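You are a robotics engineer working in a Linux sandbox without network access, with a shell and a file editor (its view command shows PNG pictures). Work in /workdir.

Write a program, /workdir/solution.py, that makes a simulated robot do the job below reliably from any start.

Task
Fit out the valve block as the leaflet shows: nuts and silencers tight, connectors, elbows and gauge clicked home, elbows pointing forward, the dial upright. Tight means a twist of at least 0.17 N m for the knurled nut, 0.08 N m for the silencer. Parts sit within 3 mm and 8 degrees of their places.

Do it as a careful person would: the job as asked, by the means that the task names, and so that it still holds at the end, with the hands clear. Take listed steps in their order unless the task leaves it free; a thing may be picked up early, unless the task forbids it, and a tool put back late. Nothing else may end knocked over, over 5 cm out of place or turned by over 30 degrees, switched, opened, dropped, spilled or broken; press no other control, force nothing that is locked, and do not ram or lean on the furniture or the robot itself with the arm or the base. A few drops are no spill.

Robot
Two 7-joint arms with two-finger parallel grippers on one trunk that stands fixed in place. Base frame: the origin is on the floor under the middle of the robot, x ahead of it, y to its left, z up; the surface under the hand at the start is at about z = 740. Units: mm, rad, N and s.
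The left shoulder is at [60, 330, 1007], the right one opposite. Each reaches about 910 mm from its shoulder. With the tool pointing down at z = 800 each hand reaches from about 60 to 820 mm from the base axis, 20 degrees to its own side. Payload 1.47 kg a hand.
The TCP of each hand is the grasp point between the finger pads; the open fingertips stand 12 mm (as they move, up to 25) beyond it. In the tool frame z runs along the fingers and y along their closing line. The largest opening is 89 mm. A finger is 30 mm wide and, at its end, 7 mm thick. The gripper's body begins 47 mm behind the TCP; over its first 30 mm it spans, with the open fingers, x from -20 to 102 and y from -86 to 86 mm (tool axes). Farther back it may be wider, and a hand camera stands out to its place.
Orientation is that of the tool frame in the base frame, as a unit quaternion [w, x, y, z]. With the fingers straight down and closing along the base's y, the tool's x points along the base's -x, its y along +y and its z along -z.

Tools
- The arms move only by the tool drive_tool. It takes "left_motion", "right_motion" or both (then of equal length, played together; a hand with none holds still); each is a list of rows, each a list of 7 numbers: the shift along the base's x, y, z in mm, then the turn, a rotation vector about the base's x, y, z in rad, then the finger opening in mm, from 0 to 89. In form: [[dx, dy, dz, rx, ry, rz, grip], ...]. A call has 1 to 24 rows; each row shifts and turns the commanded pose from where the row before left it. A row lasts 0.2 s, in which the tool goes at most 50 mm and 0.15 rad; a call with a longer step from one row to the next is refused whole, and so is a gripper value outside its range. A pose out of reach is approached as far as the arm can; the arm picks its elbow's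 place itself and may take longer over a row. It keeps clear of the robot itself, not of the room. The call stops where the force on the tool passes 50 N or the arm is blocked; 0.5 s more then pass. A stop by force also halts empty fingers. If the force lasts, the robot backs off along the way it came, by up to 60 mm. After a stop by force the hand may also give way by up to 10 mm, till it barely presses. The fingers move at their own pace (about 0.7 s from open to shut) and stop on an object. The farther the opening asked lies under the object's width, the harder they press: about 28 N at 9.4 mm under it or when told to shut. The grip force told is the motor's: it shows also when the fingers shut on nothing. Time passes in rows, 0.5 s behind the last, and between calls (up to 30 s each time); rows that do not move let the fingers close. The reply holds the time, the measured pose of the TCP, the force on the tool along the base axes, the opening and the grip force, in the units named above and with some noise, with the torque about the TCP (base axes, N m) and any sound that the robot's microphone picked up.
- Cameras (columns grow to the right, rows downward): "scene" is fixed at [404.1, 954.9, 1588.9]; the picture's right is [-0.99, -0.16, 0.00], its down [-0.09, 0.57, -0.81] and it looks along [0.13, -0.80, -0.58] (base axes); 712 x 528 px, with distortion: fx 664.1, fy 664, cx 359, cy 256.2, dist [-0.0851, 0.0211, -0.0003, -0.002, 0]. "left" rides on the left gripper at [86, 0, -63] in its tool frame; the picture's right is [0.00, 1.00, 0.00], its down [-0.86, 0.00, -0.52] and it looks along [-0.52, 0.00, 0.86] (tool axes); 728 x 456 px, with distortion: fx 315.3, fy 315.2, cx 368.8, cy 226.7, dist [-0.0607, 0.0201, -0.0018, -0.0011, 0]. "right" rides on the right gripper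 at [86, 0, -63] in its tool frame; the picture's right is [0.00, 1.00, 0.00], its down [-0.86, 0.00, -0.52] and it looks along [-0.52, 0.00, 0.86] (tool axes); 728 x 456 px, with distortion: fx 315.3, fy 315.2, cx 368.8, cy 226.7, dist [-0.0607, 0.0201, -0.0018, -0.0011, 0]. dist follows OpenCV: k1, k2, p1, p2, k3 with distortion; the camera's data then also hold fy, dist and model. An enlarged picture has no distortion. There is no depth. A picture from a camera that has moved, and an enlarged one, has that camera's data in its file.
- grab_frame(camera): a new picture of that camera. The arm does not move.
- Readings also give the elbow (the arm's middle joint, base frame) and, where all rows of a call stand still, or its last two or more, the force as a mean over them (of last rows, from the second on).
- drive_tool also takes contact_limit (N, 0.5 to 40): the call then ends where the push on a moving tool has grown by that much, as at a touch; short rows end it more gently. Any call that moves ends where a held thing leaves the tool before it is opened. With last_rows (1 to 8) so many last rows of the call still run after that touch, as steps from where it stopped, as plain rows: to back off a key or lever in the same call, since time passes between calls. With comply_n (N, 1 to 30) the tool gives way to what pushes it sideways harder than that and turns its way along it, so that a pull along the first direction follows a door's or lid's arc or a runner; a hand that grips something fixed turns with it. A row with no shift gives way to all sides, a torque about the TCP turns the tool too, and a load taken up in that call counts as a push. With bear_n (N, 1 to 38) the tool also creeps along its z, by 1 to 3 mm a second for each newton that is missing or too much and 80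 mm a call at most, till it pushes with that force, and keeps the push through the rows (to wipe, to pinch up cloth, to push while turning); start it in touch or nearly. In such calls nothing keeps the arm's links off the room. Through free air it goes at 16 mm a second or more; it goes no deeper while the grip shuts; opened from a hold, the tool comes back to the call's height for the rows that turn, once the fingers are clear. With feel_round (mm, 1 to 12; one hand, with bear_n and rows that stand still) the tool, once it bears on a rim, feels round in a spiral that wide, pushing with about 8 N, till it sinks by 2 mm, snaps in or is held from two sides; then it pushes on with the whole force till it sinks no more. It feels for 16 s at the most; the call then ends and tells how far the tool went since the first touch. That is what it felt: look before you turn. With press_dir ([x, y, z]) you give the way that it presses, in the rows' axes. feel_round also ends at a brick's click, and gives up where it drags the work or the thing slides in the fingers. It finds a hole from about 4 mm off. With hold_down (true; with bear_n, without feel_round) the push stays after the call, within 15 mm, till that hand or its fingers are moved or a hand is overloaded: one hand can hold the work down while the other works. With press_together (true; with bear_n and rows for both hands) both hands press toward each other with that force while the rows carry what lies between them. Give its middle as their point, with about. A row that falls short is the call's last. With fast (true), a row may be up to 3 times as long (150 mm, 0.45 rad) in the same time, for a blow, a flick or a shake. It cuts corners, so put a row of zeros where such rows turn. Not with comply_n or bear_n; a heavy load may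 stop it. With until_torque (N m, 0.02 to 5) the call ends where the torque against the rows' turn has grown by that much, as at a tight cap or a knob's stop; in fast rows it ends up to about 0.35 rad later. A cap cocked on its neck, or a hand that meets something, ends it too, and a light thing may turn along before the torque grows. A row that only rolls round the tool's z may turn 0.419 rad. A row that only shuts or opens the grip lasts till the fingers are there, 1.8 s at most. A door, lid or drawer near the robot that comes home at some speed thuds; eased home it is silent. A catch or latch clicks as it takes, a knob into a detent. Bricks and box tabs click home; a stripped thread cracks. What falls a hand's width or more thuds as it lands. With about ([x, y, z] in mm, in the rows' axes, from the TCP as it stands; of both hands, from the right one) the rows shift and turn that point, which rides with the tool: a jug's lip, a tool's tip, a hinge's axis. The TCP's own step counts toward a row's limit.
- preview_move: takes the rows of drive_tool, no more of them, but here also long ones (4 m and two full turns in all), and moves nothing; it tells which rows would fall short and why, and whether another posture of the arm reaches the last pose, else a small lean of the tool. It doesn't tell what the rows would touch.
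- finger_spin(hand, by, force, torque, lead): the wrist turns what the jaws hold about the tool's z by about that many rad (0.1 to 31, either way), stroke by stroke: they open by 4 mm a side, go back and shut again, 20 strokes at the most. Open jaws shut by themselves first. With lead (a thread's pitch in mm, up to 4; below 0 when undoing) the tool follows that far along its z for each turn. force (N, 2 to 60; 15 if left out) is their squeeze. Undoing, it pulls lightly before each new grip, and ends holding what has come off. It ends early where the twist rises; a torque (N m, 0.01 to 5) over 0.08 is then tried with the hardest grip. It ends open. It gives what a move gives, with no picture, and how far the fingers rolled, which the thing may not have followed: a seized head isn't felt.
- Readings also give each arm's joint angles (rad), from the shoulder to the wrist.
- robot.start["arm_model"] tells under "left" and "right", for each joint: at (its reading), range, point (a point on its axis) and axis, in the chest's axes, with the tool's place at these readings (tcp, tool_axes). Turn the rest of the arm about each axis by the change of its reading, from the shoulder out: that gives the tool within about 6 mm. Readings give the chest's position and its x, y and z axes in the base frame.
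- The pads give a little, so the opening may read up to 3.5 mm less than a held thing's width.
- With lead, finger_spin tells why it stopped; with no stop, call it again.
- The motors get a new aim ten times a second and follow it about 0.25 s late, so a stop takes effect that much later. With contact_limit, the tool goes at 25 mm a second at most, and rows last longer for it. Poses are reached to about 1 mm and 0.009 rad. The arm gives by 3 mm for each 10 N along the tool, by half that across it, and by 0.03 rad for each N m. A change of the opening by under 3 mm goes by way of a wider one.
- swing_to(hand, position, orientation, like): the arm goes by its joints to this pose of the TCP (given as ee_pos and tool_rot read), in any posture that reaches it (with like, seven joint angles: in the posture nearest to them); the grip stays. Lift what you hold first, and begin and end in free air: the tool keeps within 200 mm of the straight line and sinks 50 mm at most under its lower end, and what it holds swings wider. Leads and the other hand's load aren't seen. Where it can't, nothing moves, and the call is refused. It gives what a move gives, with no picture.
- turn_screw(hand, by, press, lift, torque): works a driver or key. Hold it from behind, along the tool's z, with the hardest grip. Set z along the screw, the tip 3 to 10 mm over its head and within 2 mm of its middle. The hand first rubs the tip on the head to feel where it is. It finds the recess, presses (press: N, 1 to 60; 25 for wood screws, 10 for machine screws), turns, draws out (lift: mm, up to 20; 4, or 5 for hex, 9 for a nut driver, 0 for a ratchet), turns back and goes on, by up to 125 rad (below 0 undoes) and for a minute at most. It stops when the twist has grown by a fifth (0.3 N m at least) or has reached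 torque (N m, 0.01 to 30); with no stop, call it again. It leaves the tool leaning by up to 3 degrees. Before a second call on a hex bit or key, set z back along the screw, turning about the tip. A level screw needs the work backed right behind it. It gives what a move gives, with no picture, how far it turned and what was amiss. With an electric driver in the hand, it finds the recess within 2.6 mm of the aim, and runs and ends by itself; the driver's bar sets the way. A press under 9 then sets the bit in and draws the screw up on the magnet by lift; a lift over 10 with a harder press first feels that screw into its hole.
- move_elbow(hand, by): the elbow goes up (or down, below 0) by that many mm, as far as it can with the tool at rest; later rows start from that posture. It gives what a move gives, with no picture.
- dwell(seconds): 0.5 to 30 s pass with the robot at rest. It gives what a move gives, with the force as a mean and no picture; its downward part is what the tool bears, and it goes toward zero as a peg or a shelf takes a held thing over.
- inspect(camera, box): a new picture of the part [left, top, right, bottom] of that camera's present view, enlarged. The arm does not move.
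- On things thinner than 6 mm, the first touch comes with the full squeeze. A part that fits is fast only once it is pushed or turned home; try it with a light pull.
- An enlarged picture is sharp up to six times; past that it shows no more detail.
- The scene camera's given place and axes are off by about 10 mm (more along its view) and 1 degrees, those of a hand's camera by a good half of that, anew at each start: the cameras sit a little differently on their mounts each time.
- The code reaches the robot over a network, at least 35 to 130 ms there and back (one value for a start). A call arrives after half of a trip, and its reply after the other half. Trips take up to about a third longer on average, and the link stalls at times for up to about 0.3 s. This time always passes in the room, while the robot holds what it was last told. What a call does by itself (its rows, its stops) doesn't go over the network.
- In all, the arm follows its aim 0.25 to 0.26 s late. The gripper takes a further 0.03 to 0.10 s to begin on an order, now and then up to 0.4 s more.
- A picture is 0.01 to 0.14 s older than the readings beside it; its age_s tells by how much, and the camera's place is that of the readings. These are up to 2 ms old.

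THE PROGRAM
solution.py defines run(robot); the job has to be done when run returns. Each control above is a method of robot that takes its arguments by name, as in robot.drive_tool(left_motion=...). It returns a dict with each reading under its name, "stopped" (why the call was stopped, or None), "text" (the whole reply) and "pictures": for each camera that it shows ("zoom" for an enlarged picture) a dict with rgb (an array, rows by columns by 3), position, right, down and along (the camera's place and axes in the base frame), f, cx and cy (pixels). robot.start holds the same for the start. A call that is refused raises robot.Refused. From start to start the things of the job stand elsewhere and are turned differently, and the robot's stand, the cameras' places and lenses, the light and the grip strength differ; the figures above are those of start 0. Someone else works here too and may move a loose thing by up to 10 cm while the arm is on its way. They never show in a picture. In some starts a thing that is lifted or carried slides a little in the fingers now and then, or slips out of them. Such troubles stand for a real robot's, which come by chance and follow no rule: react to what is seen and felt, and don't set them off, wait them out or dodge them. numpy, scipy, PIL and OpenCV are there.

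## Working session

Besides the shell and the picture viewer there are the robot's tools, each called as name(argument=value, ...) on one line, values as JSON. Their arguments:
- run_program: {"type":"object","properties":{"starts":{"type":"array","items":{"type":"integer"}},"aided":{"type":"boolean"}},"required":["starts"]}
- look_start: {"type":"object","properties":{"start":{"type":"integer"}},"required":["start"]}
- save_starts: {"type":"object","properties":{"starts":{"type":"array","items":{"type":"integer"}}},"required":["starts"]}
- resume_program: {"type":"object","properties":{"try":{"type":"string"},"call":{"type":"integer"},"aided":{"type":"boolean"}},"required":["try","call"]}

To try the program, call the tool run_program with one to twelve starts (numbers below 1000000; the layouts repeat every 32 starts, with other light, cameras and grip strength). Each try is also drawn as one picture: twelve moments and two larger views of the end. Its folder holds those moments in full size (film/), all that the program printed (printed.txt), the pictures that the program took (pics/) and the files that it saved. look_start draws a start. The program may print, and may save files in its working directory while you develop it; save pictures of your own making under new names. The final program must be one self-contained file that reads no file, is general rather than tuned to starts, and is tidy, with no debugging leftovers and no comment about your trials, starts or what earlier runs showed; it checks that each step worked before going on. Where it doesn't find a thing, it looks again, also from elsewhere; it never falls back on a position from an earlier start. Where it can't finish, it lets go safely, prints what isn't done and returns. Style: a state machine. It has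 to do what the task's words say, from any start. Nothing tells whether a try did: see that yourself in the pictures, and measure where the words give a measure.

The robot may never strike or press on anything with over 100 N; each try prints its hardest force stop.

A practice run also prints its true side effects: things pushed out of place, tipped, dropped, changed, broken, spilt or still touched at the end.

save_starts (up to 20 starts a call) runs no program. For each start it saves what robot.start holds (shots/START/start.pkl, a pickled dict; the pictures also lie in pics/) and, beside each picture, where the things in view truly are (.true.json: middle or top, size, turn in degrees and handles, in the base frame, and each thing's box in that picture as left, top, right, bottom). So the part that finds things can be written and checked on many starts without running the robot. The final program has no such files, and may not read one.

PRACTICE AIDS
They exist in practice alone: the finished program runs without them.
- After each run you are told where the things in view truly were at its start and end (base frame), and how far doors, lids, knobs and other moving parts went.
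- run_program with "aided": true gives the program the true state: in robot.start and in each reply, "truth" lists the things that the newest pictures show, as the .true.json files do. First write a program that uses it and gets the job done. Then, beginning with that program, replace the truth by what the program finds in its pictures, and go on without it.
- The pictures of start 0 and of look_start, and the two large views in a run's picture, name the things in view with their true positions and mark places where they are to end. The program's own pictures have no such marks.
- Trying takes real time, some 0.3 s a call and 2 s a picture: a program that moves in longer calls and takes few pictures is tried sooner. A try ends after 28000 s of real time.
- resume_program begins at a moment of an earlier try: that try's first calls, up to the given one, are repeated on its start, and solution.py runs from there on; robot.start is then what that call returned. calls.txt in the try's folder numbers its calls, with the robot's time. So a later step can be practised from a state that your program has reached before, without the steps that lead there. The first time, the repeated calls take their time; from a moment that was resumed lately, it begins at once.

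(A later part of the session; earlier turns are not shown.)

```bash
cd /workdir; ls runs pics tmp start0/pics; cat src/xe.py src/xk.py; cat tmp/det.py tmp/plan.py tmp/prep.py; cat mont.py
```

```text
pics:

runs:
002_start1
003_start1
004_start0
005_start0
005_start3
005_start4
006_start0
007_start0
007_start1
008_start1
009_start1
010_start1
011_start1
012_start2
013_start0
013_start1
013_start10
013_start11
013_start2
013_start3
013_start4
013_start5
013_start6
013_start7
013_start8
013_start9

start0/pics:
000_left.json
000_left.png
000_right.json
000_right.png
000_scene.json
000_scene.png

tmp:
Fs.pkl
S.pkl
a.py
all.sh
arm.py
ba.py
blk.pkl
cal0.pkl
cal1.pkl
core0.py
crops.py
det.py
ed.py
em.py
fb.py
found0.pkl
found10.pkl
found11.pkl
found2.pkl
found3.pkl
found4.pkl
found5.pkl
found6.pkl
found7.pkl
found8.pkl
found9.pkl
fp.py
fp2.py
layout.pkl
left0.png
left1.png
lib.py
m.png
m0.pkl
m2.png
o1
o2
pall.sh
plan.py
plot.py
prep.py
right0.png
right1.png
scene0.png
scene1.png
show.py
stats.py
exec(open('/workdir/tmp/lib.py').read())
exec(open('/workdir/src/xlog.py').read()); exec(open('/workdir/src/x0.py').read()); exec(open('/workdir/src/xk.py').read())
class E:
    def __init__(s,robot,cal,h='right'):
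        s.b=setup(robot); s.r=robot; s.h=h; s.F,M=pickle.load(open(cal,'rb')); s.M=M[h]; s.g=89; s.n=0
    def T(s): return frame(s.b.R(s.h),s.b.pos(s.h))
    def rep(s,tag,r):
        s.b.take(r); h=s.h
        L=[l for l in r['text'].split('\n') if not l.startswith(('left_','right_','chest','t:','right joints','stopped'))]
        print(tag,'t',r['t'],'blk',apply(inverse(s.F),s.b.pos(h)),'F',r[h+'_contact_force'],'Tq',r[h+'_ft_torque'],'w',r[h+'_width'],r[h+'_finger_force'],'q7',r[h+'_joint angles'][6],'stop',r['stopped'],'|',' / '.join(L))
        return r
    def rows(s,rows,tag='',**kw):
        return s.rep(tag,s.r.drive_tool(**{s.h+'_motion':[[float(v) for v in r] for r in rows]},**kw))
    def go(s,T,step=30,tag='go',n=1,**kw):
        for _ in range(1):
            C=s.C; d=T[:3,3]-C[:3,3]; w=turn_of(T@inverse(C))
            k=max(1,int(math.ceil(norm(d)/step)),int(math.ceil(norm(w)/0.14)))
            r=s.rows([list(d/k)+list(w/k)+[s.g]]*k,tag,**kw)
            C=s.T(); s.C=C if r['stopped'] or 'bear_n' in kw else T; print('    err',C[:3,3]-T[:3,3],turn_of(C@inverse(T))*1000)
        return r
    def grip(s,w):
        s.g=w; return s.rows([[0]*6+[w]],'grip')
    def swing(s,T,tol=9):
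        s.C=T
        for k in range(4):
            swing(s.b,s.h,T[:3,3],T[:3,:3])
            if norm((s.T()-T)[:2,3])<tol: break
    def view(s,pt,size,tag):
        C=s.T()@CAMERA_IN_TOOL@s.M; p=apply(inverse(C),pt); u=p[:2]/p[2]*315+[368,227]; half=max(60,size/p[2]*315*0.8)
        u=np.clip(u,[half,half*.626],[728-half,456-half*.626])
        pic=shot(s.b,s.h,[u[0]-half,u[1]-half*.626,u[0]+half,u[1]+half*.626],tag)
        return View(pic,s.h,s.M,s.b.last[s.h+'_width'])
    def save(s,v,items,in_hand=False):
        s.n+=1; cv2.imwrite('v%03d_%d.png'%(s.b.last['t'],s.n),draw(v,items,in_hand=in_hand)[...,::-1])
    def pick(s,shape,P,zt,yaw,w,opening,dx=0):
        """zt: fingertip height in the part frame"""
        G=lambda P:frame(rz(yaw(P))@DOWN,apply(P,[dx,0,zt+fingertip(w)]))
        s.swing(raised(G(P),110)); 
        v=s.view(apply(P,shape.centre),60,'pre'); f=fit_edges(shape,P,[v],(3,3,2,1,.6,.4,.3),[4,4,.3,.003,.003,.1]); s.save(v,[(shape,f.pose)])
        print('fit',f.support,f.pose[:3,3]-P[:3,3],turn_of(f.pose@inverse(P))); P=f.pose
        s.grip(opening)
        s.go(raised(G(P),30),n=2); s.go(G(P),step=10,contact_limit=5); s.grip(0); s.rows([[0]*7]*3,'still'); H=inverse(s.T())@P
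        s.go(raised(s.C,100))
        return s.inhand(shape,H)
    def inhand(s,shape,H):
        T=s.T(); v=s.view(apply(T@H,shape.centre),60,'hand'); f=fit_edges(shape,T@H,[v],(2,1.5,1,.6,.4,.3,.2),[2,2,2,.05,.05,.05],in_hand=True); s.save(v,[(shape,f.pose)],True)
        H2=inverse(T)@f.pose; print('inhand',f.support,H[:3,3],H2[:3,3],turn_of(H2@inverse(H))*1000,'sd',np.sqrt(np.diag(np.linalg.inv(f.information+np.eye(6)*1e-3)))*[1,1,1,1e3,1e3,1e3])
        return H2
    def above(s,shape,H,seat,up):
        T=seat@inverse(H); s.swing(raised(T,up+70)); s.swing(raised(T,up),0.5)
        v=s.view(seat[:3,3]+Z*up/2,100,'above')
        f=fit_edges(FIXTURE,s.F,[v],(1.5,1,.6,.4),[1,1,.3,.002,.002,.002],900,[(shape,s.T()@H)]); print('fixture',f.support,apply(f.pose@inverse(s.F),seat[:3,3])-seat[:3,3])
        s.save(v,[(FIXTURE,f.pose),(shape,s.T()@H)],True)
        return T
    def depth(s,H,seat): print('    part rel seat',(inverse(seat)@s.T()@H)[:3,3],turn_of(inverse(seat)@s.T()@H)*1000)
def skew(v):
    return np.array([[0,-v[2],v[1]],[v[2],0,-v[0]],[-v[1],v[0],0.]])
class Chain:
    def __init__(s,model,chest):
        s.range=np.array(model['range']); s.chest=np.array(chest)
        s.axis=np.array(model['axis']); s.axis/=np.linalg.norm(s.axis,axis=1)[:,None]
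        s.point=np.array(model['point'])+s.chest; s.tcp=np.array(model['tcp'])+s.chest
        s.tool=Rot.from_matrix(np.array(model['tool_axes']).T).as_matrix()
        s.prep()
        R,t=s.links(-np.array(model['at'])[None])
        s.axis=np.einsum('jab,jb->ja',R[0],s.axis); s.point=np.einsum('jab,jb->ja',R[0],s.point)+t[0]
        s.tcp=R[0,6]@s.tcp+t[0,6]; s.tool=R[0,6]@s.tool
        s.prep()
    def prep(s):
        s.K=np.array([skew(a) for a in s.axis]); s.K2=s.K@s.K
    def links(s,q):
        E=np.eye(3)+np.sin(q)[...,None,None]*s.K+(1-np.cos(q))[...,None,None]*s.K2
        e=s.point-np.einsum('njab,jb->nja',E,s.point)
        R=E.copy(); t=e.copy()
        for j in range(1,7):
            R[:,j]=R[:,j-1]@E[:,j]; t[:,j]=t[:,j-1]+np.einsum('nab,nb->na',R[:,j-1],e[:,j])
        return R,t
    def fk(s,q):
        R,t=s.links(q); return R[:,6]@s.tcp+t[:,6],R[:,6]@s.tool,R,t
    def ik(s,p,Rt,q0,iters=60):
        q=q0.copy(); lo,hi=s.range[:,0]+0.08,s.range[:,1]-0.08
        for _ in range(iters):
            P,Q,R,t=s.fk(q)
            e=np.concatenate([(p-P)/300,Rot.from_matrix(Rt@Q.transpose(0,2,1)).as_rotvec()],1)
            ax=np.einsum('njab,jb->nja',R,s.axis); pt=np.einsum('njab,jb->nja',R,s.point)+t
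            J=np.concatenate([np.cross(ax,P[:,None]-pt)/300,ax],2).transpose(0,2,1)
            d=(J.transpose(0,2,1)@np.linalg.solve(J@J.transpose(0,2,1)+2e-3*np.eye(6),e[...,None]))[...,0]
            d*=np.minimum(1,0.4/np.abs(d).max(1,keepdims=True).clip(1e-9))
            q=np.clip(q+d,lo,hi)
        return q,np.linalg.norm(e,axis=1)
def swing(b,h,p,R,pref=None):
    ch=b.chain[h]; q0=np.array(b.last[h+'_joint angles'])
    rng=np.random.default_rng(0)
    seeds=np.vstack([q0,np.array([0,0,0,1.5,0,1.5,0])+rng.normal(size=(60,7))*[.6,.3,.5,.3,.6,.3,2]])
    q,e=ch.ik(np.array(p,float),R,seeds)
    Rl,t=ch.links(q); el=Rl[:,3]@ch.point[3]+t[:,3]
    cost=e*1000+np.abs(q-q0).sum(1)*0.2+np.abs(q[:,2])+np.abs(q[:,4])*0.3+np.maximum(0,-380-el[:,1])/20
    k=np.argmin(cost); t0=time.time()
    try:
        r=b.take(b.r.swing_to(hand=h,position=[float(v) for v in p],orientation=[float(v) for v in R2q(R)],like=[float(v) for v in q[k]]))
    except b.r.Refused as ex:
        print('refused',ex, e[k], q[k].round(2)); return False
    print('swing',h,np.round(p,1),'->',b.pos(h),'rerr',np.round(Rot.from_matrix(R@b.R(h).T).as_rotvec(),3),'q',q[k].round(2),r[h+'_joint angles'],'stop',r['stopped'],'t',r['t'],'real %.1f'%(time.time()-t0), r['text'].split('\n')[0], 'fkerr',(ch.fk(np.array([r[h+'_joint angles']]))[0][0]-b.pos(h)).round(1))
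    return True
def look_pose(target,eye,down):
    al=np.array(target,float)-eye; al/=np.linalg.norm(al); d=np.array(down,float); d-=al*(d@al); d/=np.linalg.norm(d)
    C=np.stack([np.cross(d,al),d,al],1)
    Ct=np.array([[0,1,0],[-0.856,0,-0.517],[-0.517,0,0.856]]).T
    R=Rot.from_matrix(C@Ct.T).as_matrix()
    return np.array(eye)-R@CAMP,R
def setup(robot):
    b=B(robot); b.chain={h:Chain(robot.start['arm_model'][h],robot.start['chest position']) for h in ('left','right')}; b.shots=[]
    return b
def shot(b,h,box=None,tag=None):
    p=b.grab(h) if box is None else b.zoom(h,box)
    b.shots.append(dict(pic=p,cam=h,tag=tag,box=box,read={k:v for k,v in b.last.items() if k not in('pictures',)}))
    return p
def dump(b): pickle.dump(b.shots,open('shots.pkl','wb'))
exec(open('tmp/lib.py').read())
for n in map(int,sys.argv[1:]):
    F,vs,tags=load(n); t=time.time(); w=World(); w.lay_out([v for v,g in zip(vs,tags) if g=='survey']); t1=time.time()
    w.update(vs,np.zeros(3),600); TR=truth(n); line=''
    for kind in KINDS.values():
        line+=' |'+kind.name[:3]+('' if len(w.loose(kind))==kind.count else ' MISSING')
        for f in w.loose(kind):
            c=apply(F@f.pose,kind.shape.centre); d=min([norm(c-q['centre']) for q in TR if q['name'].endswith(kind.name)] or [0])
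            if f.merit<1.12 or d>2.5 or not f.level: line+=' %d/%d%s%s'%(f.agreement*100,f.support*100,'' if f.level else '~%d'%np.degrees(math.acos(f.pose[2,2])),'(%.1f)'%d if d>2.5 else '')
    print(n,'%.1f %.1f'%(t1-t,time.time()-t1),line); save_world(w,f'tmp/found{n}.pkl')
exec(open('tmp/lib.py').read())
def setup(n):
    F,M,rec=pickle.load(open(f'/workdir/data/{n}.pkl','rb')); w=load_world(n); p=Pilot(NoRobot(n),w)
    for a in p.arms: a.set_stand(inverse(F),M[a.hand])
    return w,p,Planner(w,p)
if __name__=='__main__':
  for n in map(int,sys.argv[1:]):
    w,p,pl=setup(n); t=time.time(); line=''; cnt=0
    for seat in leaflet_steps(['blue','red','blue','red']):
        part=max(w.loose(seat.kind),key=lambda q:q.heart[1]); line+=' '+seat.kind.name[:3]+':'
        for k in range(5):
            m=pl.plan(part,seat); cnt+=1
            if not m: line+='NONE%s'%part.heart.round(); break
            G=grips_of(part.kind); T=part.pose@G.tools[m.grip]; U=m.goal@G.tools[m.grip]
            l1,l2=np.degrees(np.arccos(-np.clip([T[2,2],U[2,2]],-1,1)))
            line+=m.arm.hand[0].upper()+m.purpose[0]+('%d/%d'%(l1+.5,l2+.5) if max(l1,l2)>1 else '')+('' if m.gaps[0]==6 else '[%g]'%m.gaps[0])
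            if not p.above(m.arm,T,(80,110,140),opening=40) or not p.above(m.arm,U,(80,110,140),opening=40): line+='!'
            part.pose=m.goal
            if m.purpose=='fit': break
        part.pose=seat.pose; part.seat=seat
    print(n,cnt,'%.0fs'%(time.time()-t),line)
exec(open('tmp/lib.py').read())
for d in sys.argv[1:]:
    n=int(d.split('start')[1]); F,rec=pickle.load(open(d+'/survey.pkl','rb'))
    if not rec: continue
    vs=[View(r['pic'],r['hand'],np.eye(4),r['opening']) for r in rec]; sg=[]; sup=''
    t=time.time()
    for v,r in zip(vs,rec):
        f=sight_fixture(v,F,30); sup+=' %s'%('--' if f is None else '%2d'%(f.support*99))
        if f: sg.append((v.hand,v.told,inverse(v.pose)@f.pose,f.information))
    F,M=calibrate(sg,F)
    res=np.array([(told@M[h]@seen)[:3,3]-F[:3,3] for h,told,seen,_ in sg])
    print(n,sup,F[:3,3],np.degrees(turn_of(F)),'res',np.median(abs(res),0),abs(res).max(0),'%.1f'%(time.time()-t))
    for r in rec: r['pic']['rgb']=cv2.imencode('.png',r['pic']['rgb'])[1]
    pickle.dump((F,M,rec),open(f'data/{n}.pkl','wb'))
import sys, numpy as np
from PIL import Image, ImageDraw
def mont(files, out, cols=3, w=None, label=True):
    ims=[Image.open(f).convert('RGB') if isinstance(f,str) else Image.fromarray(f) for f in files]
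    if w: ims=[i.resize((w,int(i.height*w/i.width)),Image.LANCZOS) for i in ims]
    W=max(i.width for i in ims);H=max(i.height for i in ims)
    rows=(len(ims)+cols-1)//cols
    M=Image.new('RGB',(W*cols,H*rows))
    d=ImageDraw.Draw(M)
    for k,i in enumerate(ims):
        M.paste(i,((k%cols)*W,(k//cols)*H))
        if label:
            t=files[k].split('/')[-1] if isinstance(files[k],str) else str(k)
            d.text(((k%cols)*W+3,(k//cols)*H+3),t,fill=(255,255,0))
    M.save(out)
if __name__=='__main__':
    mont(sys.argv[4:],sys.argv[1],int(sys.argv[2]),int(sys.argv[3]) or None)
```

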